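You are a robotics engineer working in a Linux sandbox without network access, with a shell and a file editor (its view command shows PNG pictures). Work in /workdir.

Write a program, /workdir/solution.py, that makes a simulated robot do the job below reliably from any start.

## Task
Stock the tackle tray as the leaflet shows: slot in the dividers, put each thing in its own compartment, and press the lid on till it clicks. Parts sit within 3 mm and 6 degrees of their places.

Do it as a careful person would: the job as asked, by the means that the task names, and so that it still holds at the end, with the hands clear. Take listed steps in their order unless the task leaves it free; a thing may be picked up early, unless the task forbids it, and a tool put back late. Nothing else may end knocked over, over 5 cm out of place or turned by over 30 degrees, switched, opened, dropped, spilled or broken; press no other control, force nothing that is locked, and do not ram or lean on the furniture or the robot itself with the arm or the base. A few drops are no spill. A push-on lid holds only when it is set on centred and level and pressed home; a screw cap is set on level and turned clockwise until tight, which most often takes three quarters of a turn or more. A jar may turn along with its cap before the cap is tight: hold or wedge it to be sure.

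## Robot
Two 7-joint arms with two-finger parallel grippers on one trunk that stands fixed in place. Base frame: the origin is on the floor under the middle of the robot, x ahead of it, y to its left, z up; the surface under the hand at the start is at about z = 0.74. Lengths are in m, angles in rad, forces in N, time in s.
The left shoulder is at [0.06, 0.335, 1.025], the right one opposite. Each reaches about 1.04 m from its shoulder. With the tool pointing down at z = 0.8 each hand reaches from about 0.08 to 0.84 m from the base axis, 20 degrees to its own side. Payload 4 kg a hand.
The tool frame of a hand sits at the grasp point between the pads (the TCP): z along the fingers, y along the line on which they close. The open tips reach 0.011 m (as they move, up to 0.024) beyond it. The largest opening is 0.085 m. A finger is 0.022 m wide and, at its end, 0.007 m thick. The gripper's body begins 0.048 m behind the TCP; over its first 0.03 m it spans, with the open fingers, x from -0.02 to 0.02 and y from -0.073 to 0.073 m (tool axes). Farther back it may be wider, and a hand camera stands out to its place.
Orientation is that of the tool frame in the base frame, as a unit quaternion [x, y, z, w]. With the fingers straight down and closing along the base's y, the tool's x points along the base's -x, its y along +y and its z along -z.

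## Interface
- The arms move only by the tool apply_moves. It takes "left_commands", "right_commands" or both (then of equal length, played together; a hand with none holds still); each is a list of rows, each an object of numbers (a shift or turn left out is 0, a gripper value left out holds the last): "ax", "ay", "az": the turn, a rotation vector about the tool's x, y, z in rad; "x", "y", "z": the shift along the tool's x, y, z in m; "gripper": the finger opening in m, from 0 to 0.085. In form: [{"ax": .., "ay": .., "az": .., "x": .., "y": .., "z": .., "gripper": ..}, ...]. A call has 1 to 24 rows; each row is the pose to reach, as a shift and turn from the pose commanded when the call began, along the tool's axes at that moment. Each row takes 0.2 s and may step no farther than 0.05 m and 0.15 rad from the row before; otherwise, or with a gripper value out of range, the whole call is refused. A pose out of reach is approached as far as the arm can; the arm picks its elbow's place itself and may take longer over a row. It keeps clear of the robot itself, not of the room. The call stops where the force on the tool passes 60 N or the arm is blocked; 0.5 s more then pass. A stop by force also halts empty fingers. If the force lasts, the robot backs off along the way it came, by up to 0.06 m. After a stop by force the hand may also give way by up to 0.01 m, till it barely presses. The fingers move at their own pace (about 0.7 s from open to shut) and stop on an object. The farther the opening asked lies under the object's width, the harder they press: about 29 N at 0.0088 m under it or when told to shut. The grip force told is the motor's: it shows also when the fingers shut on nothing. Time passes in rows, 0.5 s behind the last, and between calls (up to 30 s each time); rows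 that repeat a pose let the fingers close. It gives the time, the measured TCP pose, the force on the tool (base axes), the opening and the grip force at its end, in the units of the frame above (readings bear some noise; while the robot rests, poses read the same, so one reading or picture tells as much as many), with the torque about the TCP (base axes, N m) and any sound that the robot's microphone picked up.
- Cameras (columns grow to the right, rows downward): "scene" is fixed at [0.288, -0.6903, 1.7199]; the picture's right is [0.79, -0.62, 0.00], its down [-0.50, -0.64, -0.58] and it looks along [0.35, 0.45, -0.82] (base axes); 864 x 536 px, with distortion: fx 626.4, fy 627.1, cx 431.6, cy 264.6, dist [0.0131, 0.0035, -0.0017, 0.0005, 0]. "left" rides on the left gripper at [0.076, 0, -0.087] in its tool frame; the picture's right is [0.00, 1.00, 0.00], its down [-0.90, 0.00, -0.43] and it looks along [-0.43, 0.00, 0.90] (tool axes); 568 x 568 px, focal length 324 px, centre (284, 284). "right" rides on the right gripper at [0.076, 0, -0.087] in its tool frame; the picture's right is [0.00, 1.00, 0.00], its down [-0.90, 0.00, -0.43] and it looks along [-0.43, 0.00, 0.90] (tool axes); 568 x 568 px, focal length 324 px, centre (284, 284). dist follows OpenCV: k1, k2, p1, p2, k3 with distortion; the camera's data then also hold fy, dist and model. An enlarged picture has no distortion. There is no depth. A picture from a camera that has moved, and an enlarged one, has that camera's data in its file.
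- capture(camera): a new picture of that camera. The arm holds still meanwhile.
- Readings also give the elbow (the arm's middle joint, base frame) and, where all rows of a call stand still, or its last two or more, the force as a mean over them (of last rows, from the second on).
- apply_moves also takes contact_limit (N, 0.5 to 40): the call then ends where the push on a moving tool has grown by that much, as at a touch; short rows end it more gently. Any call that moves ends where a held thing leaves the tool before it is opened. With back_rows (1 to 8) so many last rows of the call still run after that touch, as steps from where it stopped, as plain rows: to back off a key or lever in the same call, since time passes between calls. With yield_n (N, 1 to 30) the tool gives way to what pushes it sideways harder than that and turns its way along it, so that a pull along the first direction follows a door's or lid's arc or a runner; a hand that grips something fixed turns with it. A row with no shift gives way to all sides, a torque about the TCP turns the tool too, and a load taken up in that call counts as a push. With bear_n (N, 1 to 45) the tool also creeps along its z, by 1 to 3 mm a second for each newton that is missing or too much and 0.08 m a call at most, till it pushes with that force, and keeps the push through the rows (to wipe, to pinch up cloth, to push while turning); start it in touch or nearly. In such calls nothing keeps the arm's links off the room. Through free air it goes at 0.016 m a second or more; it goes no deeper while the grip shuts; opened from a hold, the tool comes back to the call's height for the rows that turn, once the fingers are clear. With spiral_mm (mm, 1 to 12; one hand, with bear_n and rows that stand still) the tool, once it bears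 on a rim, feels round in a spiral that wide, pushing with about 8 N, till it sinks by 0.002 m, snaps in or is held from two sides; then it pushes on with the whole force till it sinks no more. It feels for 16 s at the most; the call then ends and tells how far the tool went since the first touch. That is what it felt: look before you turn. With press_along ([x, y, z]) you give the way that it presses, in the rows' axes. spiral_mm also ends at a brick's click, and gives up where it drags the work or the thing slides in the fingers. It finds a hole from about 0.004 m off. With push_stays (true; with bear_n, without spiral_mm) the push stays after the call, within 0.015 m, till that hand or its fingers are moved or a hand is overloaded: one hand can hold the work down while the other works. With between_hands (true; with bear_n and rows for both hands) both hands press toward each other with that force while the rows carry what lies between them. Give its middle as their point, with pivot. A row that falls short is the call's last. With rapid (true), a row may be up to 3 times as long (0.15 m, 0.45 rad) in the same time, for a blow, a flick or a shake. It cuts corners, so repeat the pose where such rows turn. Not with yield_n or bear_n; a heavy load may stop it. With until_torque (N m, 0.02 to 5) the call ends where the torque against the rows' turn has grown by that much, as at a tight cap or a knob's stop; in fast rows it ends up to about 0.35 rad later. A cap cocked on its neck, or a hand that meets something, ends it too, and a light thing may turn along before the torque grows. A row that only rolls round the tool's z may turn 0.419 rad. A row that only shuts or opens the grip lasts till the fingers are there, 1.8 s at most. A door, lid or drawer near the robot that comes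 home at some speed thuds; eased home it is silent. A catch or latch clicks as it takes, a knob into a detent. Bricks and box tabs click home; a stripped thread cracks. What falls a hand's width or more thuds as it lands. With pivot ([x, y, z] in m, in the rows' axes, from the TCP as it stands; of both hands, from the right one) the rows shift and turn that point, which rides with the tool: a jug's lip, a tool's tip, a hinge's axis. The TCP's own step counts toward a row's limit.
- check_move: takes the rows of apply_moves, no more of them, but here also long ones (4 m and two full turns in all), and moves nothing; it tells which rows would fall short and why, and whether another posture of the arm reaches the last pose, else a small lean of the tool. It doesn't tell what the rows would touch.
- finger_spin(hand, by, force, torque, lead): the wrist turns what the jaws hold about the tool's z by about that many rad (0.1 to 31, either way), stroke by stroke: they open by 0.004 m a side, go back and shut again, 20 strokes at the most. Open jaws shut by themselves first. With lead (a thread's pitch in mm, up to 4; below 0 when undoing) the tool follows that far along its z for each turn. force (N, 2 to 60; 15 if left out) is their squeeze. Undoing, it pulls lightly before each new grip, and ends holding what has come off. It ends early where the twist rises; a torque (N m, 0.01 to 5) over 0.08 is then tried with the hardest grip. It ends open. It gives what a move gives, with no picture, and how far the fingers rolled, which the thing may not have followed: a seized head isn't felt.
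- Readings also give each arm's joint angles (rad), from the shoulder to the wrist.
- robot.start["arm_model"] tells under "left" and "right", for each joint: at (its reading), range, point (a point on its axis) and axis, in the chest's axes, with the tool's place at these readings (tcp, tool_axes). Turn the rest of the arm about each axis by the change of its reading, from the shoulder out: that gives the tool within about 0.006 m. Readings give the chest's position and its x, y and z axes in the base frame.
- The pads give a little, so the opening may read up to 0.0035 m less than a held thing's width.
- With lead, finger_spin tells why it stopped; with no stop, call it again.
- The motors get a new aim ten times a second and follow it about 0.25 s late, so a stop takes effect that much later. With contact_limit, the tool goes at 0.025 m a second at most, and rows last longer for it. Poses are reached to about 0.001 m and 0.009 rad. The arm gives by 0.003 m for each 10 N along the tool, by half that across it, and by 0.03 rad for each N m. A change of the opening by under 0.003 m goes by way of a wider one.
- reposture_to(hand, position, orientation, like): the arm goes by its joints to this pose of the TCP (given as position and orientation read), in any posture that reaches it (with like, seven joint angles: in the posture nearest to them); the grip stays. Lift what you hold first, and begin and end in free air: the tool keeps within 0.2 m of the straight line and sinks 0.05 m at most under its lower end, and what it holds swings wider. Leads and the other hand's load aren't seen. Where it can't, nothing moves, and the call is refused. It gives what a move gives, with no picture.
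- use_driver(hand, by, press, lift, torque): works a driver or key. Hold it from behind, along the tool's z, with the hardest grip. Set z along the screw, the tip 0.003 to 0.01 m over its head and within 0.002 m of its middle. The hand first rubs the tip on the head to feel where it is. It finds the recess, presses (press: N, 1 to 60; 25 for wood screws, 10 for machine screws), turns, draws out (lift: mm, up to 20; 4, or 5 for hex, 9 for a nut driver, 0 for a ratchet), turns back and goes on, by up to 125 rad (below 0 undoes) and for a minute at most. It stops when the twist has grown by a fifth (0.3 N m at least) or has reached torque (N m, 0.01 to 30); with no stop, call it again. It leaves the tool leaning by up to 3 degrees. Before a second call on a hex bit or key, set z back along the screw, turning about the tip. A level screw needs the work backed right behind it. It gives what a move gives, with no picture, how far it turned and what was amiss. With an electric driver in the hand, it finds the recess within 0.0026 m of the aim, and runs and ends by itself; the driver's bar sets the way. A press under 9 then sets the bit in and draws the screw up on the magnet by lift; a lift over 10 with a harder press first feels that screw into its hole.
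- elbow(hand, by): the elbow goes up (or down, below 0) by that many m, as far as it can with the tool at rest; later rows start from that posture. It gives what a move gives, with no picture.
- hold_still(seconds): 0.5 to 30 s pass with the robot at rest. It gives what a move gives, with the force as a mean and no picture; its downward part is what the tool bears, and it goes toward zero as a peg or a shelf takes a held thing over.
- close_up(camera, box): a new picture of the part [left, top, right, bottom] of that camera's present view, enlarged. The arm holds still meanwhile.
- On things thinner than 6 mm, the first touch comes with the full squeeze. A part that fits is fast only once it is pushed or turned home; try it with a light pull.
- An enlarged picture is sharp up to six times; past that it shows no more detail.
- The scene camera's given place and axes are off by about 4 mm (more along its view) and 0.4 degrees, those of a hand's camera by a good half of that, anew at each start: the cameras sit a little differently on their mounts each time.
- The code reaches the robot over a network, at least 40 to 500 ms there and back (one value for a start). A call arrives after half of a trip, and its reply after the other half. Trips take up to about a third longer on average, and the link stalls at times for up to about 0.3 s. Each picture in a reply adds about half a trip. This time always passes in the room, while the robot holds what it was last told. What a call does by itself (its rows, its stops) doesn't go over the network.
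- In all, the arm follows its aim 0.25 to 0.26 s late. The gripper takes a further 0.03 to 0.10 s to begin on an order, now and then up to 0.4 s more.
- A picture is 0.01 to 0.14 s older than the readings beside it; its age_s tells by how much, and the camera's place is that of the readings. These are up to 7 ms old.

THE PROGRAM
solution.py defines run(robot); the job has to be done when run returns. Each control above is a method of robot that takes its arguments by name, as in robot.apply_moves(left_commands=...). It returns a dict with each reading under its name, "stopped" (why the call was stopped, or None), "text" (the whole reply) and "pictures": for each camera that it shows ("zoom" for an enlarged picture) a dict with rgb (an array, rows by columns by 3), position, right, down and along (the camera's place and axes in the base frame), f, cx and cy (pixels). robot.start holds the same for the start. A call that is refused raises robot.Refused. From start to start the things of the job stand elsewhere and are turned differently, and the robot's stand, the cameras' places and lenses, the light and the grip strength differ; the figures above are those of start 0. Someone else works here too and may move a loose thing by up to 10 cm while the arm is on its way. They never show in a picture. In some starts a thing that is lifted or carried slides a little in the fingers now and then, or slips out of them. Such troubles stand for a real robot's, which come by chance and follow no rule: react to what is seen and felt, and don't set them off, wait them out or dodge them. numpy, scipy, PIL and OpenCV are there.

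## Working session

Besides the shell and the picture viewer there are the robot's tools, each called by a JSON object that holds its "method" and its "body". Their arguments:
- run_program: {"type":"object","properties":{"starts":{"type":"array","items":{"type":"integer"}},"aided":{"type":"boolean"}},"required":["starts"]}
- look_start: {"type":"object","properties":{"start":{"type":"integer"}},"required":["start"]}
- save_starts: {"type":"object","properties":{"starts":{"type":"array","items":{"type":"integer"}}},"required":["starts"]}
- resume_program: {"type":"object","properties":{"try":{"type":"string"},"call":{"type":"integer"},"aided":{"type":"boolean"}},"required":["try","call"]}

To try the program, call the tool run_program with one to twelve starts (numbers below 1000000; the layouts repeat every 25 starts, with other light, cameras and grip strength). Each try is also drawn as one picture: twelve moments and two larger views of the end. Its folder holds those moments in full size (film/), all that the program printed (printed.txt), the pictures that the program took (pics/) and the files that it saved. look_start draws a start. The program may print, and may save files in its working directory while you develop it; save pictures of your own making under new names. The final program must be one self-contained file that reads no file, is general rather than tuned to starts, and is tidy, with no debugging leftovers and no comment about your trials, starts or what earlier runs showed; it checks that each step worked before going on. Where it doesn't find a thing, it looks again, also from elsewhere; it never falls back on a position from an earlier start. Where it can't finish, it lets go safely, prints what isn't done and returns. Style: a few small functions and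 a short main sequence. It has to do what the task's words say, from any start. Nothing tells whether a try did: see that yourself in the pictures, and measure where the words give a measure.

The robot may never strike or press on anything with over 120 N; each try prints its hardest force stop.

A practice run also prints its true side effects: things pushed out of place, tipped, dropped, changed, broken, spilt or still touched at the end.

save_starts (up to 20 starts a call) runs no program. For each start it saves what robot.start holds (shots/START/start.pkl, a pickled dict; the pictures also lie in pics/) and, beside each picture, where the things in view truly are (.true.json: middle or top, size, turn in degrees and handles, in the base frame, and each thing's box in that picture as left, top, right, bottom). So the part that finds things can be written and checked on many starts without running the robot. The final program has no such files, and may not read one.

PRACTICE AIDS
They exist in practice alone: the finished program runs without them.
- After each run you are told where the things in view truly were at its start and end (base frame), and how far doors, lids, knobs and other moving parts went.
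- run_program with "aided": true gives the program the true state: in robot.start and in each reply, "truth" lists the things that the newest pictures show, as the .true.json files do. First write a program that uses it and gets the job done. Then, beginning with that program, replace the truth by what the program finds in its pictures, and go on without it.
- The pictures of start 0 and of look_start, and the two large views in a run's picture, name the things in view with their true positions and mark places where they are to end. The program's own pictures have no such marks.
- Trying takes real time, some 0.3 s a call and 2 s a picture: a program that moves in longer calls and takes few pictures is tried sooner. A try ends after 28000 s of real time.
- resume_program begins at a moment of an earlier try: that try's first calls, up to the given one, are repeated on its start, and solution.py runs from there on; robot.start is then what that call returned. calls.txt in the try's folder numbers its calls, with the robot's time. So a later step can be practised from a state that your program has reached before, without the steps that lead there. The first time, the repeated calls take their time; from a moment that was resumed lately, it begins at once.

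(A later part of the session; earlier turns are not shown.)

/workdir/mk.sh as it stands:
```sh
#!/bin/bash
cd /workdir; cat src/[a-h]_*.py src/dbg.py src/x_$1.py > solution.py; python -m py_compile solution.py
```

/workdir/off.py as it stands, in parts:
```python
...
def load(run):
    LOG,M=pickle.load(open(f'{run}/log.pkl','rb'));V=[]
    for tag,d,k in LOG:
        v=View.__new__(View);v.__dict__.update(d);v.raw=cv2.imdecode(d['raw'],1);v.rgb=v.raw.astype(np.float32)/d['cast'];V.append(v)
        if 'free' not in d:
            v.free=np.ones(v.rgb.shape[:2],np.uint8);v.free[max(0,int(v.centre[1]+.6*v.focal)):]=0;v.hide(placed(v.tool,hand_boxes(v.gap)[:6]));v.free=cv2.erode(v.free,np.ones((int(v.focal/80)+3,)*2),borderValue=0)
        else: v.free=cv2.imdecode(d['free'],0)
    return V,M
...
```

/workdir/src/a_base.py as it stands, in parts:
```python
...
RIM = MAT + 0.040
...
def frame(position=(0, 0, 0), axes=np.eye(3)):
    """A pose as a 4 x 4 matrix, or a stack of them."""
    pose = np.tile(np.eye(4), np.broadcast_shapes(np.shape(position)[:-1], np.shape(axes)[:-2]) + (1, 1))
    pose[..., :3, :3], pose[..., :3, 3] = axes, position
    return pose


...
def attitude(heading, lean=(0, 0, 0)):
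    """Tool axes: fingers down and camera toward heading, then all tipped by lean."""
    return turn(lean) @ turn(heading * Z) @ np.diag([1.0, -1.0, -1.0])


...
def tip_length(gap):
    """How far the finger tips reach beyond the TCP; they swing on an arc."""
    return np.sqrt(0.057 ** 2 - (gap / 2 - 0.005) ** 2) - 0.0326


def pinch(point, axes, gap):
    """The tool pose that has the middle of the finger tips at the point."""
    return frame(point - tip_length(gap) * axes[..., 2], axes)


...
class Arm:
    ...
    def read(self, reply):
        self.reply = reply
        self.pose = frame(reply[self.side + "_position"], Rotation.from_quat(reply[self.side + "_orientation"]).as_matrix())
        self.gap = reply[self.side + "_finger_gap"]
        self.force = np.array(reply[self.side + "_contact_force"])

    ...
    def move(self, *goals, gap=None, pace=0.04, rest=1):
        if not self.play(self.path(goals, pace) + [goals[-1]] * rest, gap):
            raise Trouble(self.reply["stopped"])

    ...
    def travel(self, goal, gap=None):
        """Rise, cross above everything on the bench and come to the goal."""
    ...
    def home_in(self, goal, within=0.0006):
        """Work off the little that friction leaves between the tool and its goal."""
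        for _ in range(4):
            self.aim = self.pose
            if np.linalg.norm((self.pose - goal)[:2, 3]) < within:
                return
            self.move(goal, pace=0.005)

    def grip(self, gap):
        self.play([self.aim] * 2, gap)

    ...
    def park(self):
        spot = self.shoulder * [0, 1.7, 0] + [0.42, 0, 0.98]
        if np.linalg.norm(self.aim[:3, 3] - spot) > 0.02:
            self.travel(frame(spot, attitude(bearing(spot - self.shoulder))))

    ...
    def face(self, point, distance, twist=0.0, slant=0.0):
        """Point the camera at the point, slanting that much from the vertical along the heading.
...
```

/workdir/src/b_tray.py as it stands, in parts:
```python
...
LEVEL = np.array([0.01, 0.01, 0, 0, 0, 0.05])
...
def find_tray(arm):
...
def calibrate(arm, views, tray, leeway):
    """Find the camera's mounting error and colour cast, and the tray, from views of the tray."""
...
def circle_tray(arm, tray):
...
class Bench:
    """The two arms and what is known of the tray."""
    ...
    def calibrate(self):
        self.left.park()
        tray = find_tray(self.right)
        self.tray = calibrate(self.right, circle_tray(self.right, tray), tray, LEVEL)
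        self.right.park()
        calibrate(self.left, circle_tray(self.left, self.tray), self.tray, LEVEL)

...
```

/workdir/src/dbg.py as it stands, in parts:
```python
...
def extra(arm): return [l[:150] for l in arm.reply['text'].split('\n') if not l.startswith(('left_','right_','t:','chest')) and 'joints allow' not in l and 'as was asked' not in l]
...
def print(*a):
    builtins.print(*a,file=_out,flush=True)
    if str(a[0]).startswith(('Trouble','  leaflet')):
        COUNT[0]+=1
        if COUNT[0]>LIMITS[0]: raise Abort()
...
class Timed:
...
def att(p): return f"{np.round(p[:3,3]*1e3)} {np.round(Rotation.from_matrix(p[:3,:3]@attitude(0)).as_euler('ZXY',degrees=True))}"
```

View /workdir/view/a.jpg

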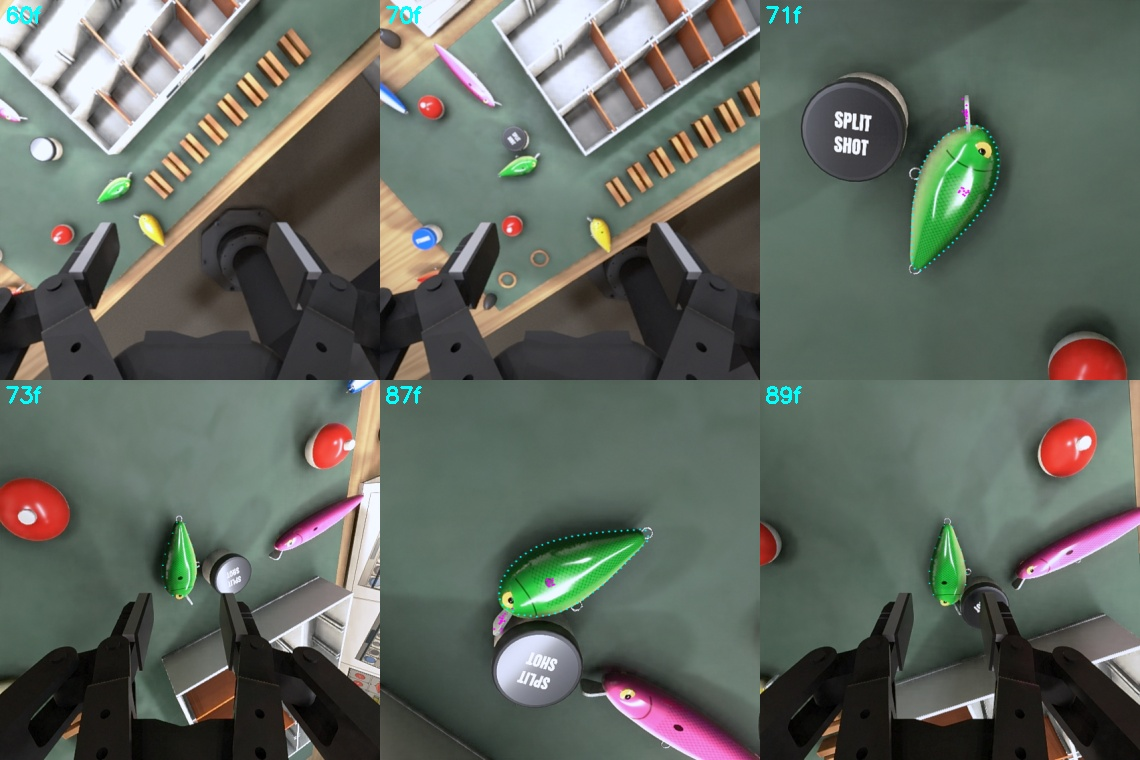

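```bash
cd /workdir; cat > lg.sh <<'E'
#!/bin/bash
# lg.sh run  -> compact log
cat runs/$1/out.txt | grep -v "sighted\|  plan" | sed 's/ wall .*//; s/  */ /g; s/\[ /[/g; s/ \]/]/g; s/\. / /g; s/\.\]/]/g' | cut -c1-170
E
chmod +x lg.sh; ./lg.sh 016_start41 | sed -n '/leaflet/,$p' | head -82
```

```text
 leaflet 0.17100000000000004 0.202 [57, 58, 59, 60]
split shot pot 1 t 367
 inspect right [61, 62] [445.4 -285.5 756] [32.34 -0.33 -165.08] tilt 22 moved [-0.6 0.51 0.34] [0.91 1 0.92 1.03]
 move right 1.2 0.047 pick [437 -287 782] [-25 11 -11] put [623 -348 792] [-90 0 8]
 track [63] [0.19 -0.23 -0.09 -0.56 0.38 0.56] [0.7 1.03]
 took 32.3 [-0.68 0.24 -0.81 3.86 -3.39 -1.95] [0.4 -0.6 -0.3]
 track [65, 66] [0.57 -0.46 0.11 0.86 -0.03 -0.39] [0.56 0.72 0.55 0.7]
 laid True [-0.01 -0.63 -1.3] [1 -1.5 -0.9] [-0.01, 0.05, -0.02] 32.3 []
split shot pot 2 t 437
 inspect right [67, 68] [632.7 -347.4 765] [0.04 -0.23 70.52] tilt 0 moved [10 -1.54 -0.02] [0.54 1.06 0.58 1.06]
 error 10.1 0.2 [-1.39 -9.99 -0.02 -0.13 -0.18 -19.25]
 slide [-9.98 1.43 0] [0.55 -0.82 0.14] [0.7 0 1.2]
 slid [-9.05 0.68 0.14] [-0.1 -1.2 3.8]
split shot pot 3 t 464
 inspect right [69, 70] [621.4 -346.8 764.5] [0.05 0.07 -6.07] tilt 0 moved [-11.32 0.62 -0.45] [0.38 1.05 0.53 1.02]
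 error 1.6 0.1 [-0.94 1.29 -0.47 0.1 0.02 -95.77]
swivel pot 1 t 474
 inspect right [71, 72] [479.3 -115.6 762] [0.17 -0.32 20.29] tilt 0 moved [0.78 5.34 1.26] [0.96 1.13 -0.18 1.12]
 move right 0.6 0.047 pick [479 -116 789] [38 0 0] put [622 -391 792] [-90 0 0]
 track [73] [0.37 -0.16 0.16 0.32 0.26 0.34] [0.87 0.99]
 took 32.3 [-0.1 -0.29 0.26 -3.86 5.01 4.73] [-0.1 1 0.1]
 track [75, 76] [-1.25 0.19 -0.43 1.25 -0.02 -0.84] [0.5 0.75 0.58 0.63]
 laid True [-0.62 -0.45 -2.1] [-0.4 -0.4 -0.4] [0.0, 0.0, -0.02] 32.3 []
swivel pot 2 t 529
 inspect right [77, 78] [618.1 -388.6 765.3] [0.17 -0.08 162.57] tilt 0 moved [-4.38 2.24 0.25] [0.95 1.07 0.91 1.09]
 error 4.8 0.1 [2.23 4.22 0.25 0.05 -0.13 72.82]
 slide [4.21 -2.25 -0] [0.19 -0.29 -0.23] [0.3 0.5 3.8]
 slid [4.09 -3.39 -0.23] [0.4 0.4 6.2]
Trouble: what was held slipped out at [679.8 12 995] [620.6 -391.2 805.3] t 559.4
swivel pot 3 t 559
 inspect right [80, 81] [617.1 -390 765.9] [-0.33 1.34 61.97] tilt 1 moved [-0.98 -1.36 0.67] [0.93 1.08 0.96 1.11]
 error 5.3 1.3 [1 5.23 0.92 0.69 1.14 -27.8]
 slide [5.23 -1.02 -0] [-0.59 0.59 -0.8] [0.7 -0.4 1.8]
 slid [4.51 -0.21 -0.9] [-0.3 0.4 4.2]
swivel pot 4 t 597
 inspect right [82, 83] [621.9 -390.2 764.3] [0.46 0.26 140.48] tilt 0 moved [4.82 -0.28 -1.58] [0.95 1.13 0.93 1.11]
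 error 0.9 0.4 [0.76 0.52 -0.66 0.4 -0.11 50.68]
red crankbait 1 t 607
 inspect right [84, 85] [494.7 -60.8 759.6] [-0.5 -1.37 19.06] tilt 1 moved [1.12 2.37 6.1] [0.59 1.08 0.62 1.04]
 move right 1.1 0.04 pick [507 -56 774] [19 0 0] put [684 -175 777] [90 1 1]
 track [86] [0.06 0.03 0.52 0.01 0.86 0.26] [0.61 0.98]
 took 25.6 [-0.33 -0.21 -0.09 -2.63 3.61 -4.75] [-0.2 0.7 -0.1]
 track [88, 89] [-0.1 -0.41 -0.03 -0.44 1.05 0.78] [0.56 0.76 0.31 0.23]
 laid False [-0.81 0.77 0.65] [-0.2 -0.5 0.4] [-0.02, 0.0, 0.02] 25.6 []
 WEDGED 0.03 0.0288
red crankbait 2 t 659
 inspect right [90, 91] [678.5 -176.3 762.5] [-0.13 -0.14 -91.1] tilt 0 moved [-5.81 13.21 -0.46] [0.65 1.05 0.57 1.03]
 error 13.9 179.3 [12.4 6.28 -0.46 0.27 0.02 179.3]
pink minnow 1 t 670
 inspect right [92, 93] [735 -92.2 759] [-0.13 -1.96 150.34] tilt 1 moved [3.72 3.7 6.2] [0.73 1.03 0.67 1.08]
 move right 0.9 0.033 pick [730 -90 775] [-30 0 -6] put [745 -341 779] [-90 -1 -6]
 track [94] [0.64 0.58 -0.11 -0.1 -0.24 -0.36] [0.78 1.06]
 took 18.6 [0.17 0.16 -0.6 0.59 -4.86 -5.05] [0.6 -1 1.8]
 track [96, 97] [-0.25 -0.22 1.19 -0.52 -1.62 0.14] [0.77 0.71 0.2 0.31]
 laid False [0.61 0.28 3.23] [0 0 0.4] [0.02, 0.0, -0.02] 18.6 []
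pink minnow 2 t 723
 inspect right [98, 99] [744.9 -346.4 762.7] [0.36 -1.63 89.75] tilt 2 moved [0.72 0.75 0.53] [0.86 0.99 0.84 1.01]
 error 1.8 1.5 [1.72 -0.57 0.53 -0.81 -1.27 0.11]
second sinker 1 t 733
 inspect right [100, 101] [443.6 35.3 751] [-0.85 1.45 -25.18] tilt 2 moved [0.67 -1.36 1.71] [0.94 0.92 0.99 0.85]
 move right 3.2 0.034 pick [444 35 764] [3 0 0] put [623 -302 777] [-90 0 -2]
 track [102] [0.32 0.22 2.64 0.66 -1.02 0.14] [0.83 0.96]
 took 20.0 [-0.17 0.29 0.1 2 0.05 -0.93] [-0.1 -0.3 1]
 track [104, 105] [-1.82 -1.16 -1.28 0.83 -1.18 0.28] [0.63 0.6 0.15 0.33]
 laid False [0.43 -0.33 34.52] [0.3 -0.4 0] [-0.01, 0.04, 0.01] 20.0 []
 track [107, 108] [-1.43 -0.2 -0.53 0.74 -0.32 -0.84] [0.7 0.64 0.5 0.39]
 laid False [0 -0.35 35.02] [0.7 -0.2 0.3] [-0.01, 0.02, -0.03] 20.0 []
 track [110, 111] [-1.42 -0.37 -0.43 0.77 -0.67 0.46] [0.7 0.65 0.49 0.35]
 laid False [-0.32 -0.27 35.03] [0.3 0.1 0.5] [0.0, -0.01, -0.02] 20.0 []
Trouble: the second sinker does not go down into its compartment at [675.9 11.2 994.8] [622.6 -306 832.7] t 801.3
second sinker 2 t 801
 inspect right [113, 114] [441.5 34.3 751.2] [-0.77 1.14 -6.92] tilt 1 moved [-2.12 -1 0.15] [0.92 0.94 0.87 0.85]
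 move right 3.2 0.034 pick [441 34 764] [16 0 0] put [623 -307 777] [-90 0 -1]
 track [115] [0.27 0.38 2.28 0.69 -0.27 0.28] [0.67 0.92]
 took 20.4 [0.43 -0.61 -0.8 -0.27 1.98 3.45] [-0.2 0.4 0.1]
 track [117, 118] [-0.84 -0.28 -0.85 0.29 -0.63 -0.38] [0.69 0.66 0.32 0.34]
 laid False [0.24 0.06 34.64] [0.7 0.3 0.5] [0.0, 0.01, -0.03] 20.4 []
 track [120, 121] [-0.63 -0.22 -0.34 0.36 -0.8 0.03] [0.67 0.7 0.53 0.38]
 laid False [0.65 0.25 35.05] [-0.9 0 1.5] [0.0, 0.0, 0.02] 20.4 []
 track [123, 124] [-0.8 -0.11 0.11 -0.27 0.02 -0.51] [0.64 0.65 0.53 0.38]
 laid False [0.75 -0.02 35.99] [0.2 0.2 1.1] [0.01, 0.03, -0.02] 20.4 []
Trouble: the second sinker does not go down into its compartment at [676.6 11.1 994.6] [623.3 -311 832.5] t 880.9
```

```bash
cd /workdir; ./lg.sh 016_start44 | sed -n '/divider -1 -2/,$p' | grep -v " track\| took" | head -75
```

```text
divider -1 -2
Trouble: what was held slipped out at [680.8 112.5 995.9] [619 -273.9 859.5] t 270.6
divider -1 -2
 in hand [1.2 -0.07 0.57 3.19 -0.68 4.19] 81.0 tray [684.7 -183.4 790] [0 0 0.68]
 seat [0.49 -0.15 0.89] []
 check 60 [0.02 0.14 0 0 0 -5.07]
 leaflet 0.17000000000000004 0.23399999999999996 [61, 62, 63, 64]
swivel pot 1 t 323
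 inspect right [65, 66] [443.9 -20.7 756.3] [8.4 -19 -41.93] tilt 20 moved [-0.75 -2.37 -4.5] [1.02 1.16 0.95 1.15]
 move right 1.6 0.047 pick [435 -21 782] [3 0 -17] put [626 -298 792] [-89 0 3]
Trouble: what was held slipped out at [420.5 571.3 980.5] [604.9 -273.2 858.2] t 377.7
swivel pot 2 t 378
 inspect right [69, 70] [613 -253.9 772.6] [121.8 26.52 -11.1] tilt 124 moved [7.23 18.19 12.6] [0.06 0.34 0.15 0.76]
 leaflet 0.17000000000000004 0.23399999999999996 [71]
 leaflet 0.17000000000000004 0.21399999999999994 [72, 73, 74, 75, 76, 77, 78, 79]
swivel pot 3 t 430
 inspect right [80, 81] [559.6 -167.7 762.1] [-94.3 152.68 5.26] tilt 177 moved [1.12 -5.12 -2.88] [0.14 1.14 0.08 1.19]
swivel pot 4 t 448
 inspect right [82, 83] [559.6 -167.9 762.5] [52.25 -172.08 -5.72] tilt 176 moved [0.03 -0.2 0.37] [0.09 1.19 0.13 1.12]
swivel pot 5 t 458
 inspect right [84, 85] [559.6 -167.8 762.6] [-113.5 -137.11 -3.33] tilt 177 moved [0.05 0.12 0.07] [0.12 1.12 0.1 1.18]
swivel pot 6 t 467
 inspect right [86, 87] [559.6 -167.8 762.3] [-52.63 -170.75 -4.31] tilt 177 moved [-0.04 0.01 -0.24] [0.1 1.19 0.14 1.12]
swivel pot 7 t 475
 inspect right [88, 89] [559.4 -167.7 762.3] [-172.92 39.82 2.77] tilt 177 moved [-0.18 0.09 0] [0.12 1.14 0.09 1.18]
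swivel pot 8 t 485
 inspect right [90, 91] [559.4 -167.7 762.6] [-95.34 -149.58 -3.97] tilt 176 moved [0.02 -0.05 0.29] [0.09 1.19 0.13 1.13]
swivel pot 9 t 494
 inspect right [92, 93] [559.5 -167.7 762.4] [-173.91 -27.79 1.45] tilt 176 moved [0.1 0.02 -0.26] [0.13 1.13 0.09 1.19]
swivel pot 10 t 503
 inspect right [94, 95] [559.6 -167.7 762.3] [-160.36 -73.24 -0.41] tilt 176 moved [0.1 -0.04 -0.04] [0.09 1.19 0.13 1.14]
swivel pot 11 t 512
 inspect right [96, 97] [559.5 -167.8 762.3] [-73 163.95 5.4] tilt 177 moved [-0.12 -0.05 -0.04] [0.13 1.14 0.1 1.18]
swivel pot 12 t 521
 inspect right [98, 99] [559.6 -167.8 762.2] [-174.43 29.25 1.41] tilt 177 moved [0.09 -0.01 -0.12] [0.1 1.19 0.13 1.14]
swivel pot 13 t 530
 inspect right [100, 101] [559.4 -167.8 762.3] [-175.98 16.31 2.02] tilt 176 moved [-0.16 0.05 0.1] [0.11 1.14 0.1 1.19]
swivel pot 14 t 538
 inspect right [102, 103] [559.6 -167.9 762.8] [7.82 -179.06 -5.97] tilt 176 moved [0.14 -0.12 0.52] [0.1 1.17 0.12 1.13]
blue minnow 1 t 547
 inspect right [104, 105] [699.3 16 758.8] [-1.25 -1.81 -148.44] tilt 2 moved [6.75 0.76 9.48] [0.76 0.99 0.79 1.02]
 move right 2.2 0.033 pick [695 12 778] [32 6 -6] put [743 -110 781] [-89 7 -7]
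 laid False [0.86 0.65 -0.04] [-0.4 -0.2 1.1] [0.03, -0.04, 0.01] 18.2 []
blue minnow 2 t 592
 inspect right [110, 111] [745.3 -116.6 762.1] [-0.61 -0.8 90.75] tilt 1 moved [0.4 -0.35 -0.05] [0.74 1.01 0.8 1.09]
 error 0.5 0.9 [-0.14 -0.44 -0.05 -0.9 -0.11 -0.1]
red crankbait 1 t 600
 inspect right [112, 113] [585.4 74.7 760] [0.2 0.15 173.41] tilt 0 moved [-0.92 0.4 2.52] [0.71 1.07 0.43 1.06]
 move right 0.6 0.04 pick [572 76 774] [-7 0 0] put [684 -81 777] [-89 0 -0]
 laid False [-0.7 -0.17 1.16] [0.6 0.7 -0.3] [0.0, -0.02, -0.01] 25.8 []
 WEDGED 0.03 0.0287
red crankbait 2 t 644
 inspect right [118, 119] [681.7 -93.7 762.2] [-0.13 -0.1 92.25] tilt 0 moved [-2.3 0.85 -0.8] [0.7 1.01 0.74 1.08]
 error 2.4 1.5 [0.58 2.34 -0.8 -0.15 0.02 1.48]
split shot pot 1 t 652
 inspect right [120, 121] [463 53.5 762.2] [-1.24 1.4 -50.86] tilt 2 moved [2.93 2.63 8.1] [0.88 1.04 0.47 1.08]
 move right 0.6 0.047 pick [463 54 789] [16 0 0] put [625 -252 792] [-89 0 -2]
 laid True [-0.42 -0.66 -2.14] [0.3 -0.2 -0.6] [0.0, -0.01, 0.01] 31.9 []
split shot pot 2 t 698
 inspect right [126, 127] [626.6 -253.7 764.9] [-0.09 -1 69.25] tilt 1 moved [1.1 -1.77 -0.12] [0.5 0.99 0.55 1.01]
 error 1.5 0.9 [-1.36 -0.59 -0.12 -0.74 -0.6 -21.63]
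first bobber 1 t 706
 inspect left [128, 129] [782.5 49.1 763.7] [0.53 1.05 -49.73] tilt 1 moved [-0.25 1.04 -5.13] [0.98 1.11 0.97 1.1]
 move left 2.9 0.043 pick [780 52 779] [128 0 17] put [623 -68 784] [91 0 18]
 laid False [1.14 -0.23 -0.74] [0.1 -0.1 -0.6] [0.01, 0.01, -0.01] 28.4 []
 WEDGED 0.03 0.0291
first bobber 2 t 755
 inspect right [134, 135] [628.9 -64 767.3] [0.78 1.2 168.93] tilt 1 moved [6.11 8.11 -1] [0.97 1.07 1.01 1.11]
 error 8.7 1.0 [7.43 -4.58 -1 1.03 0.22 79.01]
first sinker 1 t 768
 inspect right [136, 137] [433.5 119.4 750.4] [-93.3 -83.26 62.22] tilt 114 moved [0.39 3.42 -5.27] [0.45 0.93 0.17 0.84]
 move right 12.9 0.034 pick [424 119 765] [-178 0 46] put [514 23 770] [45 0 -57]
 staged False [-1.62 0.7 1.98] [0.6 -0.1 0.4] 20.4 []
first sinker 2 t 812
Trouble: the right arm fell short at [420.7 568.8 982.2] [523.9 33.2 859.8] t 822.2
```

```bash
cd /workdir; ./lg.sh 016_start47 | sed -n '/green crankbait 1/,$p' | grep -v " took" | cut -c1-150 | grep -v "^ track \[[0-9]*\] " | sed -n '1,12p;44,125p'; tail -12 runs/016_start44/calls.txt | cut -c1-200
```

```text
green crankbait 1 t 611
 inspect right [98, 99] [521.5 118 759.6] [-0.16 0.06 163] tilt 0 moved [-0.06 -0.11 -2.04] [0.78 1.08 0.65 1.01]
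 move right 0.6 0.04 pick [509 122 774] [-17 0 0] put [632 -307 777] [-91 0 0]
 track [102, 103] [0.34 0.06 -0.04 -0.2 1.23 -0.72] [0.65 0.81 0.39 0.42]
 laid False [1.88 0.5 0.51] [0.3 0.4 0.5] [0.0, -0.01, -0.01] 25.9 []
 WEDGED 0.03 0.0286
green crankbait 2 t 656
 inspect right [104, 105] [633.7 -353.5 763.4] [-100.26 -120.73 23.63] tilt 153 moved [2.38 -33.78 0.4] [0.85 0.94 0.77 0.99]
 error 33.4 152.9 [-33.19 -3.23 0.4 -152 -16.05 -3.8]
 move right 49.8 0.03 pick [630 -344 785] [-66 11 11] put [505 -20 781] [-75 -9 11]
Trouble: the fingers met something at [629.7 64.2 993.6] [627.7 -349.2 802.7] t 677.5
green crankbait 3 t 678
 inspect left [133, 134] [790.6 11.6 752] [141.03 29.82 0.61] tilt 144 moved [-5.25 -1.99 1.07] [0.7 1.04 0.75 1]
blue minnow 11 t 870
 inspect left [135, 136] [791.1 11.7 752.3] [137.55 29.24 2.39] tilt 141 moved [0.48 0.12 0.36] [0.75 0.99 0.68 1.06]
blue minnow 12 t 880
 inspect left [137, 138] [790.9 11.7 752.3] [143.27 30.04 0.3] tilt 146 moved [-0.2 0 -0.04] [0.69 1.05 0.74 1.01]
blue minnow 13 t 889
 inspect left [139, 140] [790.9 11.8 752.5] [139.79 29.49 0.13] tilt 143 moved [-0.02 0.03 0.19] [0.75 1.01 0.69 1.01]
blue minnow 14 t 899
 inspect left [141, 142] [790.9 12.3 752.4] [143.02 30.19 1.62] tilt 146 moved [0.06 0.51 -0.08] [0.68 1.05 0.74 1.01]
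first bobber 1 t 907
 inspect right [143, 144] [661.6 100 765.3] [-1.49 0.68 -119.83] tilt 1 moved [0.89 -0.19 2.26] [1 1.17 0.98 1.11]
 move left 0.6 0.043 pick [662 100 781] [6 0 0] put [575 -120 784] [88 0 -1]
 track [147, 148] [-0.81 1.53 4.75 -0.27 -0.01 -0.65] [0.64 0.56 0.55 0.4]
 laid False [-0.79 -0.36 38.65] [-0.7 -0.6 0.2] [-0.02, -0.02, -0.02] 28.0 []
 track [150, 151] [-0.41 1.2 5.32 0.1 0.14 0.53] [0.57 0.53 0.54 0.41]
 laid False [0.12 -1.69 38.61] [-0.9 -0.6 -0.5] [-0.02, -0.01, -0.01] 28.0 []
 track [153, 154] [-0.62 1.57 4.23 -0.11 -0.65 -0.24] [0.71 0.54 0.54 0.41]
 laid False [-0.08 -0.22 37.54] [-0.4 -0.5 0.4] [-0.02, 0.03, 0.04] 28.0 []
Trouble: the first bobber does not go down into its compartment at [575.3 -123.5 836.2] [628.2 -524.3 994.2] t 976.4
first bobber 2 t 976
 inspect right [156, 157] [662.7 98.4 765.1] [0.95 2.06 25.12] tilt 2 moved [1.1 -1.67 -0.21] [0.98 1.14 0.99 1.17]
 move left 0.7 0.043 pick [663 98 781] [-12 0 0] put [575 -121 784] [88 0 -2]
 track [160, 161] [0.99 -2.09 4.23 -0.4 0.16 -0.07] [0.74 0.49 0.55 0.43]
 laid False [0.92 0.27 38.01] [0 0 0.3] [0.0, 0.01, -0.03] 27.8 []
 track [163, 164] [0.41 -0.77 4.11 0.02 0.46 -0.89] [0.66 0.55 0.54 0.43]
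 laid False [-0.55 -0.38 38.21] [-1 -0.3 1.3] [-0.01, 0.02, -0.01] 27.8 []
 track [166, 167] [1.25 -2.39 3.6 0.14 -0.68 -1.08] [0.68 0.44 0.56 0.44]
 laid False [0.16 -0.41 29.46] [0.3 -0.2 -1.1] [0.0, -0.03, 0.03] 27.8 []
Trouble: the first bobber does not go down into its compartment at [574.2 -123.4 834.7] [627.2 -523.7 993.6] t 1047.8
first bobber 3 t 1048
 inspect right [169, 170] [660.9 98 765.2] [-0.99 1.56 -37.6] tilt 2 moved [-1.9 -0.41 0.12] [0.98 1.12 0.99 1.17]
 move left 0.6 0.043 pick [661 98 781] [14 0 0] put [575 -121 784] [87 0 -2]
Trouble: the tray is not where it was at [575.5 -119.8 838.3] [627.2 -532.8 996] t 1095.2
first bobber 4 t 1095
 inspect right [174, 175] [660.8 98.9 765.1] [-1.24 -0 6] tilt 1 moved [-0.08 0.97 -0.13] [0.97 1.1 1 1.16]
 move left 0.7 0.043 pick [661 99 781] [-72 0 0] put [575 -120 784] [87 0 1]
 track [178, 179] [-0.31 -2 2.41 0.09 0.52 -0.51] [0.75 0.48 0.53 0.4]
 laid False [-0.43 0.78 3.27] [-0.5 0.4 0.8] [-0.03, 0.0, -0.01] 27.6 []
first bobber 5 t 1159
 inspect right [180, 181] [574.7 -121 768] [-1.18 0.59 -16.16] tilt 1 moved [-0.19 -2.16 -0.3] [1 1.08 0.83 1.01]
 error 2.6 1.3 [-2.56 0.59 -0.3 -0.51 1.42 -103.41]
yellow crankbait 1 t 1172
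 inspect left [182, 183] [595.9 139 759.7] [-2.21 -0.42 -57.77] tilt 2 moved [2.19 -2.79 3.79] [0.71 1.06 0.88 1.03]
 move right 1.4 0.034 pick [602 127 775] [122 -3 0] put [633 -220 778] [-93 -5 -1]
 track [186, 187] [0.53 0.7 -0.58 -0.6 0.92 -0.32] [0.74 0.77 0.41 0.41]
 laid False [0.56 -0.22 0.77] [0.1 -0.4 0] [0.01, -0.01, -0.02] 25.2 []
yellow crankbait 2 t 1234
 inspect right [188, 189] [632.4 -238 764] [0.36 0.07 87.88] tilt 0 moved [1.89 -1.19 0.96] [0.79 1.06 0.79 1.06]
 error 1.5 0.7 [-1.23 0.84 0.96 0.28 -0.18 0.63]
first sinker 1 t 1246
 inspect left [190, 191] [784.8 99.2 751.3] [-0.63 0.73 -54.94] tilt 1 moved [-0.18 -2.31 1.97] [0.52 0.89 0.62 0.87]
 move left 2.8 0.028 pick [782 100 767] [-17 0 -11] put [574 -208 779] [-93 0 -12]
 track [194, 195] [0.39 1.13 0.29 0.03 0.49 0.14] [0.53 0.72 0.5 0.29]
 laid False [-0.16 -0.31 4.33] [-0.2 0.3 0.2] [-0.01, 0.02, 0.01] 20.3 []
first sinker 2 t 1290
 inspect right [196, 197] [573 -211.6 765] [-0 0.12 53.11] tilt 0 moved [-0.87 -0.23 0.97] [0.57 0.61 0.41 0.92]
 error 0.5 0.1 [-0.38 0.39 0.97 0.08 0.09 -34.13]
swivel pot 1 t 1309
 inspect left [198, 199] [496.5 186.1 751.9] [-0.56 0.9 84.03] tilt 1 moved [-0.04 -2.64 -1.92] [0.74 1.07 0.75 1.1]
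 move right 0.6 0.047 pick [497 186 779] [74 0 0] put [567 -346 792] [-93 0 -1]
 track [202, 203] [-0.73 -0.19 -2.79 -0.02 -1.45 -0.12] [0.71 0.65 0.63 0.66]
 laid False [-0.73 0.54 4.16] [-0.4 -0.8 1.2] [-0.01, 0.01, 0.0] 31.9 []
swivel pot 2 t 1366
 inspect right [204, 205] [566.2 -346.8 765.8] [-0.58 0.01 50.43] tilt 1 moved [-0.94 -1.59 0.83] [0.93 1.05 0.77 1.04]
 error 1.5 0.6 [-1.22 0.85 0.83 -0.4 0.4 -36.84]
red crankbait 1 t 1374
 inspect left [206, 207] [714.8 158.1 759.8] [0.41 -0.17 98.34] tilt 0 moved [-1.94 -4.28 10.42] [0.6 1.04 0.51 1.05]
 move left 2.0 0.034 pick [711 173 776] [98 -6 6] put [637 -131 780] [87 -6 6]
 track [210, 211] [0.89 0.31 1.57 -0.66 1.1 1.81] [0.44 0.7 0.15 0.39]
 laid False [-0.5 0.44 1.63] [1.4 -0.2 0.2] [-0.03, 0.0, -0.01] 25.1 []
red crankbait 2 t 1419
 inspect right [212, 213] [634.5 -145.1 762.7] [-0.17 -0.01 86.38] tilt 0 moved [-1.97 1.56 -0.35] [0.69 1.08 0.7 1.05]
 error 6.3 1.4 [6.31 -0.26 -0.35 -0.12 0.1 -1.38]
 move right 11.1 0.03 pick [634 -135 784] [86 -6 -11] put [501 -21 780] [90 -6 -11]
Trouble: the fingers met something at [630.1 52.9 994] [629.4 -139.1 809.3] t 1439.7
red crankbait 3 t 1440
 inspect right [215, 216] [631.9 -144.9 764] [0.08 -0.14 85.98] tilt 0 moved [-2.62 0.16 1.36] [0.74 1.03 0.74 1.03]
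 error 6.0 2.2 [5.99 0.14 1.01 -0.03 -0.14 -2.22]
 move left 21.3 0.03 pick [633 -126 785] [-64 -11 -17] put [502 -12 780] [-60 -11 -17]
Trouble: the fingers met something at [635.2 -111.9 821] [628.3 -532.2 992.8] t 1477.8
red crankbait 4 t 1478
 inspect right [218, 219] [632.7 -145.4 763.2] [0.13 -0.19 87] tilt 0 moved [0.84 -0.45 -0.79] [0.72 1.07 0.69 1.05]
490 854.5 s close_up
491 859.0 s apply_moves
492 861.3 s apply_moves
493 861.3 s capture
494 866.0 s apply_moves
495 866.0 s close_up
496 870.8 s apply_moves
497 873.2 s apply_moves
498 873.2 s capture
499 877.9 s apply_moves
500 877.9 s close_up
501 882.9 s apply_moves
```

```bash
cd /workdir; ./lg.sh 016_start33 | grep -v " took" | cut -c1-140 | grep -v "^ track \[[0-9]*\] " > /tmp/l33; grep -n -B4 -A4 "BLOCKED" /tmp/l33 | cut -d- -f2-; grep -B1 -A5 "slipped" /tmp/l33 | sed -n '1,14p'; sed -n '/green crankbait 1/,$p' /tmp/l33 | tail -38; python - <<'E'
import json,glob
f=sorted(glob.glob('/workdir/shots/*/pics/*.true.json'))
seen={}
for p in f[:30]:
    d=json.load(open(p))
    for t in (d if isinstance(d,list) else d.get('things',[])):
        seen.setdefault(t['name'],t.get('size'))
print(seen)
E
```

```text
divider -1 0
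 in hand [1.59 -0.1 1.48 2.04 2.79 3.71] 81.0 tray [687 -130.4 790] [0 0 0.67]
 seat [-0.56 0.79 1.6] []
 seat [-0.56 0.99 1.5] []
0.56 0.99 1.5] []
 in hand [-0.38 -0.12 -0.45 1.29 -2.78 3.57] 80.0 tray [685.8 -131.7 790] [0 0 0.73]
 seat [-0.58 0.71 1.05] []
 check 35 [0.05 0.04 0 0 0 -7.93]
divider 1 0
divider 0 -1
Trouble: what was held slipped out at [679.8 163.7 993.8] [625.5 -202.2 860.6] t 298.1
divider 0 -1
Trouble: what was held slipped out at [678.9 162.8 992.6] [635.3 -197.4 859.1] t 324.0
divider 0 -1
 in hand [0.73 -0.06 2.12 3.33 6.92 0.93] 70.0 tray [683.5 -132.5 790] [0 0 0.78]
 seat [-0 -0.38 1.35] []
 check 62 [0.06 -0.17 0 0 0 2.94]
divider -1 -2
--
 slid [-4.13 -1.99 0.54] [0 -1.4 4.6]
Trouble: what was held slipped out at [678.6 161.2 995.9] [623.4 -202.3 804.3] t 582.2
split shot pot 3 t 582
 inspect right [90, 91] [623 -201.7 764.3] [0.73 0.11 -52.9] tilt 1 moved [-4.4 -0.45 0.17] [0.55 0.99 0.52 1.06]
{'divider': [0.057, 0.002, 0.034], 'blue minnow lure': [0.106, 0.019, 0.016], 'pink minnow lure': [0.106, 0.019, 0.016], 'red crankbait': [0.064, 0.026, 0.018], 'yellow crankbait': [0.064, 0.026, 0.018], 'green crankbait': [0.064, 0.026, 0.018], 'round bobber': [0.029, 0.029, 0.032], 'bell sinker': [0.02, 0.02, 0.024]}
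```

```bash
cd /workdir; grep -B4 -A3 "t 703.5" /tmp/l33; sed -n '/t 1052.2/,$p' /tmp/l33; grep -B4 "t 1052.2" /tmp/l33; cat src/x_fing.py; python - <<'E'
import json,glob
p=sorted(glob.glob('/workdir/shots/*/pics/*.true.json'))[0]
print(str(json.load(open(p)))[-900:])
E
```

```text
 error 12.2 5.0 [7.09 -9.95 0.59 0.11 0.02 4.98]
first bobber 1 t 669
 inspect right [100, 101] [647.2 129.9 764.6] [-0.85 1.72 23.3] tilt 2 moved [-3.01 1.27 7.06] [0.97 1.12 0.98 1.15]
 move left 0.6 0.043 pick [647 130 781] [38 0 0] put [622 -20 784] [90 0 -2]
Trouble: the tray is not where it was at [619.4 -19.6 839.4] [678.3 -424.3 990.7] t 703.5
first bobber 2 t 704
 inspect right [105, 106] [647.9 128.9 764.5] [1.1 2.31 105.73] tilt 2 moved [0.71 -1.03 -0.1] [0.98 1.12 1 1.15]
 move left 0.7 0.043 pick [648 129 780] [27 0 0] put [621 -13 784] [90 0 -2]
Trouble: what was held slipped out at [684.4 148.5 860.3] [679.9 -423.2 993.6] t 1052.2
second sinker 2 t 1052
 inspect left [144, 145] [665.4 127.8 760.8] [-0.07 -0.05 80.46] tilt 0 moved [-17.81 -20.74 0.78] [-0.87 0.08 -0.71 0.07]
 leaflet 0.19500000000000006 0.2599999999999999 [146]
second sinker 3 t 1082
 inspect left [147, 148] [732 231.6 759.9] [-75.12 88.25 -65.88] tilt 106 moved [-1.22 0.16 -1.18] [1.14 0.73 1.14 0.63]
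 move left 22.7 0.034 pick [730 232 775] [-8 0 0] put [565 114 770] [-45 0 -57]
 staged False [0.64 -0.8 2.08] [0 -0.1 0] 19.7 []
second sinker 4 t 1121
 inspect right [150, 151] [577.4 102.2 763.9] [-56 56.18 -152.1] tilt 55 moved [1.33 -0.03 -1.01] [1.03 0.76 1.18 0.78]
 move right 11.2 0.024 pick [583 94 782] [155 -26 -40] put [612 -159 783] [-89 -3 12]
Trouble: what was held slipped out at [417.6 569.2 978.1] [610 -124.4 861.9] t 1156.7
second sinker 5 t 1157
 inspect right [154, 155] [594.7 -108.5 765.1] [-0.3 0.76 -52.54] tilt 1 moved [-9.15 5.14 5.07] [0.72 0.68 0.59 0.86]
 move right 3.3 0.034 pick [595 -109 778] [85 0 0] put [615 -149 777] [-89 -1 0]
Trouble: the tray is not where it was at [680.5 163 994.8] [613.5 -148.7 829.3] t 1199.2
second sinker 6 t 1199
 inspect right [158, 159] [597.1 -108.7 765] [-0.15 0.09 -79.14] tilt 0 moved [2.35 -0.15 -0.03] [0.57 0.83 0.68 0.77]
 move right 3.2 0.034 pick [597 -109 778] [78 0 0] put [612 -152 777] [-95 -0 -0]
Trouble: the tray is not where it was at [669.7 161.6 992.5] [612.8 -152.2 830.6] t 1261.9
second sinker 7 t 1262
 inspect right [162, 163] [600.2 -108.6 765] [0.21 -0.12 -50.13] tilt 0 moved [3.09 0.02 -0.02] [0.59 0.78 0.66 0.7]
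 move right 3.4 0.034 pick [600 -109 778] [66 0 0] put [609 -156 777] [-102 0 0]
Trouble: the fingers met something at [669.2 142.2 992] [601.7 -109.5 814.9] t 1311.3
ABORT
END
 error 2.4 1.4 [2.32 -0.48 0.67 -0 0.05 -1.39]
second sinker 1 t 1018
 inspect left [140, 141] [706.7 252.6 761.6] [-2.32 4.21 121.6] tilt 4 moved [-4.74 -1.83 7.88] [0.77 0.84 0.78 0.74]
 move left 1.5 0.034 pick [708 251 776] [-60 -3 6] put [615 -150 779] [91 -1 9]
Trouble: what was held slipped out at [684.4 148.5 860.3] [679.9 -423.2 993.6] t 1052.2
def run(robot):
  M={}
  try:
    left,right=Arm(robot,'left'),Arm(robot,'right')
    left.park()
    tray=frame([.64,-.23,RIM])
    tray=calibrate(right,circle_tray(right,tray),tray,LEVEL*0);M['tray']=tray
    A=attitude(np.pi/2)
    def probe(p,g,A=A):
        right.travel(frame(placed(tray,p)+[0,0,TIP+.006],A),gap=g)
        right.feel(shifted(right.aim,-.06*Z),3,.002);print(p,g,'tip z',round((right.pose[2,3]-TIP)*1e3,1),right.gap,right.force,round((right.aim[2,3]-TIP)*1e3,1))
        right.move(shifted(right.aim,.05*Z))
    probe((-.115,-.1,0),.0);probe((-.115,-.1,0),.03,attitude(0));probe((-.0304,.0225,0),.0,attitude(0))
    for g in (.004,.018,.022,.027,.030,.034,.040): probe((0,.0225,0),g)
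    M['lid']=[]
    c=np.array([.59,-.61,.76])
    for tw,sl,d,pt in ((0,-.2,.3,c),(1.2,-.5,.25,c+[0,.05,0]),(-1.2,-.5,.25,c+[0,.05,0]),(0,.7,.25,c+[0,.05,0])):
        right.face(pt,d,tw,sl);M['lid']+=[right.snap().n,right.snap(c,.1).n,right.snap(np.array([.455,-.51,.755]),.08).n]
    right.park()
    c=np.array([.62,.1,.76]);left.face(c,.35);left.snap();print([t for t in robot.capture(camera='left')['truth'] if 'pot' in t['name']])
  finally:
    pickle.dump((LOG,M),open('log.pkl','wb'))
], 'box': [354, 282, 378, 321]}, {'name': 'yellow crankbait', 'centre': [0.487, 0.293, 0.749], 'size': [0.064, 0.026, 0.018], 'yaw': 1.0, 'tilt': 0, 'foot_top_z': [0.74, 0.758], 'box': [368, 212, 389, 258]}, {'name': 'green crankbait', 'centre': [0.713, 0.263, 0.759], 'size': [0.064, 0.026, 0.018], 'yaw': -68.0, 'tilt': 0, 'foot_top_z': [0.75, 0.768], 'box': [324, 357, 362, 376]}, {'name': 'round bobber', 'centre': [0.467, 0.144, 0.766], 'size': [0.029, 0.029, 0.032], 'yaw': 32.0, 'tilt': 0, 'foot_top_z': [0.75, 0.781], 'box': [260, 213, 282, 235]}, {'name': 'round bobber', 'centre': [0.622, 0.047, 0.766], 'size': [0.029, 0.029, 0.032], 'yaw': -171.0, 'tilt': 0, 'foot_top_z': [0.75, 0.781], 'box': [199, 314, 219, 333]}, {'name': 'bell sinker', 'centre': [0.545, 0.069, 0.762], 'size': [0.02, 0.02, 0.024], 'yaw': 113.0, 'tilt': 0, 'foot_top_z': [0.75, 0.774], 'box': [213, 268, 228, 284]}]}
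```

```bash
cd /workdir; ls runs/016_start33/film | tail -4; python - <<'E'
import cv2,glob
import numpy as np
f=lambda s:sorted(glob.glob(f'/workdir/runs/016_start{s}/film/*'))
print(cv2.imread('/workdir/runs/016_start33/film.png').shape,[cv2.imread(x).shape for x in f(33)[-2:]])
E
```

```text
08_812s.png
09_955s.png
10_1181s.png
11_1311s.png
(1000, 1280, 3) [(400, 640, 3), (400, 640, 3)]
```

```bash
cd /workdir
cat > src/x_prof.py <<'E'
def J(arm): return np.array(arm.reply[arm.side+'_joint angles'])
def _run(robot):
    b=Bench(robot);r=b.right;b.left.park()
    print([(j['range']) for j in robot.start['arm_model']['right']['joints']] if 'joints' in robot.start['arm_model']['right'] else robot.start['arm_model']['right'])
    j0=J(r);t=find_tray(r);t=calibrate(r,circle_tray(r,t),t,LEVEL)
    P=lambda d,g=.029:t@pinch(np.array([0,.0225,-d]),attitude(-np.pi/2),g)
    r.travel(P(-.01),gap=.02)
    for g in (.03,.028,.029,.0295):
        r.grip(g);a=r.gap;r.grip(.02);print('free',g,a,r.gap)
    for d,g in ((4,.048),(6,.044),(8,.038),(11,.036),(14,.035),(18,.034),(22,.033),(26,.033),(30,.032),(34,.032),(34,.030),(34,.029),(27,.030),(23,.030)):
        r.move(P(d/1e3),pace=.003);r.home_in(P(d/1e3));r.grip(g);print(d,round((RIM-r.pose[2,3]+tip_length(r.gap))*1e3,1),g,r.gap,r.reply['right_gripper_force'],r.force);r.grip(.02)
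    r.move(P(.03));r.grip(.036);print(robot.hold_still(seconds=2)['right_contact_force'])
    r.move(P(.02),pace=.003);print(robot.hold_still(seconds=2)['right_contact_force']);r.move(P(.03),pace=.003);r.grip(.02)
    A=lambda *a:Rotation.from_euler('ZXY',a,degrees=True).as_matrix()@attitude(0)
    for p in (frame([.424,.119,.86],A(-178,0,46)),frame([.514,.023,.86],A(45,0,-57)),frame([.514,.023,.83],A(45,0,-57))):
        r.travel(p);print(J(r))
    for tw in (1.9,-1.9):
      try:
        r.face(np.array([.523,.029,.762]),.19,tw,-.35);print('ok',J(r))
      except Trouble as e:
        print(e,J(r),extra(r),att(r.pose))
        g=frame([.52,.0,.95],attitude(.6))
        r.read(robot.reposture_to(hand='right',position=g[:3,3].tolist(),orientation=Rotation.from_matrix(g[:3,:3]).as_quat().tolist(),like=j0.tolist()));r.aim=r.pose;print(J(r),r.reply['text'][-500:])
def run(robot):
  try: _run(Timed(robot))
  except Exception:
    import traceback;print(traceback.format_exc())
E
./mk.sh prof
```

```text
(no output)
```

{"method": "run_program", "body": {"starts": [44], "aided": true}}

```text
start 44: the program ran to its end; ended at 172 s after 96 calls; force stops 0; side effects: none; picture: runs/017_start44/film.png
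truly, at the start (base frame, m): divider middle [0.52, -0.054, 0.767], turned 0.0 degrees; divider middle [0.52, -0.09, 0.767], turned 0.0 degrees; divider middle [0.52, -0.126, 0.767], turned 0.0 degrees; divider middle [0.52, -0.162, 0.767], turned 0.0 degrees; divider middle [0.52, -0.198, 0.767], turned 0.0 degrees; divider middle [0.52, -0.234, 0.767], turned 0.0 degrees; divider middle [0.52, -0.27, 0.767], turned 0.0 degrees; divider middle [0.52, -0.306, 0.767], turned 0.0 degrees; blue minnow lure middle [0.697, 0.016, 0.758], turned 31.0 degrees; pink minnow lure middle [0.848, 0.157, 0.748], turned -60.0 degrees; red crankbait middle [0.584, 0.076, 0.759], turned -6.0 degrees; yellow crankbait middle [0.556, 0.252, 0.749], turned 102.0 degrees; green crankbait middle [0.672, 0.258, 0.749], turned -22.0 degrees; round bobber middle [0.783, 0.049, 0.766], turned 170.0 degrees; round bobber middle [0.78, 0.209, 0.766], turned 28.0 degrees; bell sinker middle [0.432, 0.12, 0.749], turned 120.0 degrees
truly, at the end (base frame, m): divider middle [0.52, -0.054, 0.767], turned 0.0 degrees; divider middle [0.52, -0.09, 0.767], turned 0.0 degrees; divider middle [0.52, -0.126, 0.767], turned 0.0 degrees; divider middle [0.52, -0.162, 0.767], turned 0.0 degrees; divider middle [0.52, -0.198, 0.767], turned 0.0 degrees; divider middle [0.52, -0.234, 0.767], turned 0.0 degrees; divider middle [0.52, -0.27, 0.767], turned 0.0 degrees; divider middle [0.52, -0.306, 0.767], turned 0.0 degrees; blue minnow lure middle [0.697, 0.016, 0.758], turned 31.0 degrees; pink minnow lure middle [0.848, 0.157, 0.748], turned -60.0 degrees; red crankbait middle [0.584, 0.076, 0.759], turned -6.0 degrees; yellow crankbait middle [0.556, 0.252, 0.749], turned 102.0 degrees; green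 crankbait middle [0.672, 0.258, 0.749], turned -22.0 degrees; round bobber middle [0.783, 0.049, 0.766], turned 170.0 degrees; round bobber middle [0.78, 0.209, 0.766], turned 28.0 degrees; bell sinker middle [0.432, 0.12, 0.749], turned 120.0 degrees
```

```bash
cd /workdir; cat runs/017_start44/out.txt | cut -c1-600
```

```text
{'at': [-0.4763, 0.54419, -1.14145, 1.44915, 0.4941, 1.45927, 2.47872], 'range': [[-3.05433, 3.05433], [-2.19911, 2.19911], [-3.05433, 3.05433], [0.03491, 2.53073], [-3.05433, 3.05433], [-2.04204, 2.04204], [-3.05433, 3.05433]], 'point': [[0.06, -0.33, -0.1284], [0.0575, -0.3348, 0.0], [0.1514, -0.3904, 0.18], [0.245, -0.4357, 0.363], [0.4052, -0.3037, 0.343], [0.4881, -0.2388, 0.3314], [0.4882, -0.2386, 0.1639]], 'axis': [[0.0, 0.0, 1.0], [0.4585, 0.8887, 0.0], [-0.4601, 0.2373, -0.8556], [-0.5005, 0.7266, 0.4707], [-0.7838, -0.6112, 0.1101], [-0.615, 0.7885, -0.0007], [-0.0015, -0.0002, 1.0]
  calibrated 678 0.10296693896365022 [ 690.2 -180.5  790. ] [0.   0.   0.02] wall 45 cpu 1 apply 7/34 captu 1/3 close 4/8
free 0.03 0.0301 0.02
free 0.028 0.0279 0.0199
free 0.029 0.0293 0.02
free 0.0295 0.0291 0.0202
4 0.0 0.048 0.0481 0.2 [-0.5  0.7  2.1]
6 4.5 0.044 0.0435 0.1 [0.9 0.8 0.5]
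8 6.0 0.038 0.0378 0.0 [-0.1 -0.3  0.3]
11 10.3 0.036 0.0361 0.1 [-0.4 -1.2 -0.9]
14 13.1 0.035 0.035 0.1 [ 0.4  0.7 -0.7]
18 17.2 0.034 0.0338 0.1 [0.  0.1 0.3]
22 21.7 0.033 0.0305 0.0 [ 1.4  0.7 -1.3]
26 25.5 0.033 0.0303 0.0 [-0.8  0.2  0.7]
30 30.0 0.032 0.0304 0.0 [-0.3 -0.2  0.5]
34 35.0 0.032 0.0288 0.0 [-0.9 -0.4 -3.2]
34 33.0 0.03 0.0291 0.0 [-0.1 -0.1 -1.3]
34 34.1 0.029 0.0288 0.0 [-0.7  0.3  0. ]
27 27.0 0.03 0.0299 0.1 [-0.1  0.2  0.9]
23 22.4 0.03 0.0299 0.1 [ 0.2  0.6 -0.2]
[0.8, 0.1, 1.4]
[0.6, 0.4, -4.1]
[ 1.18  0.75 -0.12  1.79  1.34  0.85  0.84]
[-0.04  0.95 -0.85  2.27  2.9   0.86 -2.31]
[-0.02  1.05 -0.83  2.27  2.95  0.95 -2.29]
ok [ 0.8   0.85  0.39  1.2   2.74 -1.2  -0.95]
the right arm fell short [ 1.2   1.43  1.85  1.22  1.66 -1.89 -3.06] ['right hand out of reach, approached as far as the arm can: row 20 (row 20: joint 7 at its end (1 is at the shoulder); short by 0.001 m and 0.175 rad)'] [522.  28. 860.] [ 1. -2.  0.]
[-2.02 -1.07 -1.64  1.16 -1.08  1.71  0.65]  0.281, 1.649, -0.11, 1.15, 0.117]
left_elbow: [0.1952, 0.3949, 1.4171]
right_position: [0.5199, -0.0003, 0.95]
right_orientation: [0.955, 0.296, -0.001, -0.001]
right_contact_force: [-0.3, 0.2, -0.6]
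right_torque: [-0.03, -0.03, -0.01]
right_finger_gap: 0.0852
right_gripper_force: 0.0
right_joint angles: [-2.016, -1.07, -1.639, 1.157, -1.084, 1.714, 0.649]
right_elbow: [0.2079, 0.0168, 1.222]
chest position: [-0.0, -0.0001, 1.0247]
chest axes: [[1.0, 0.0, 0.0], [0.0, 1.0, 0.0], [0.0, 0.0, 1.0]]
```

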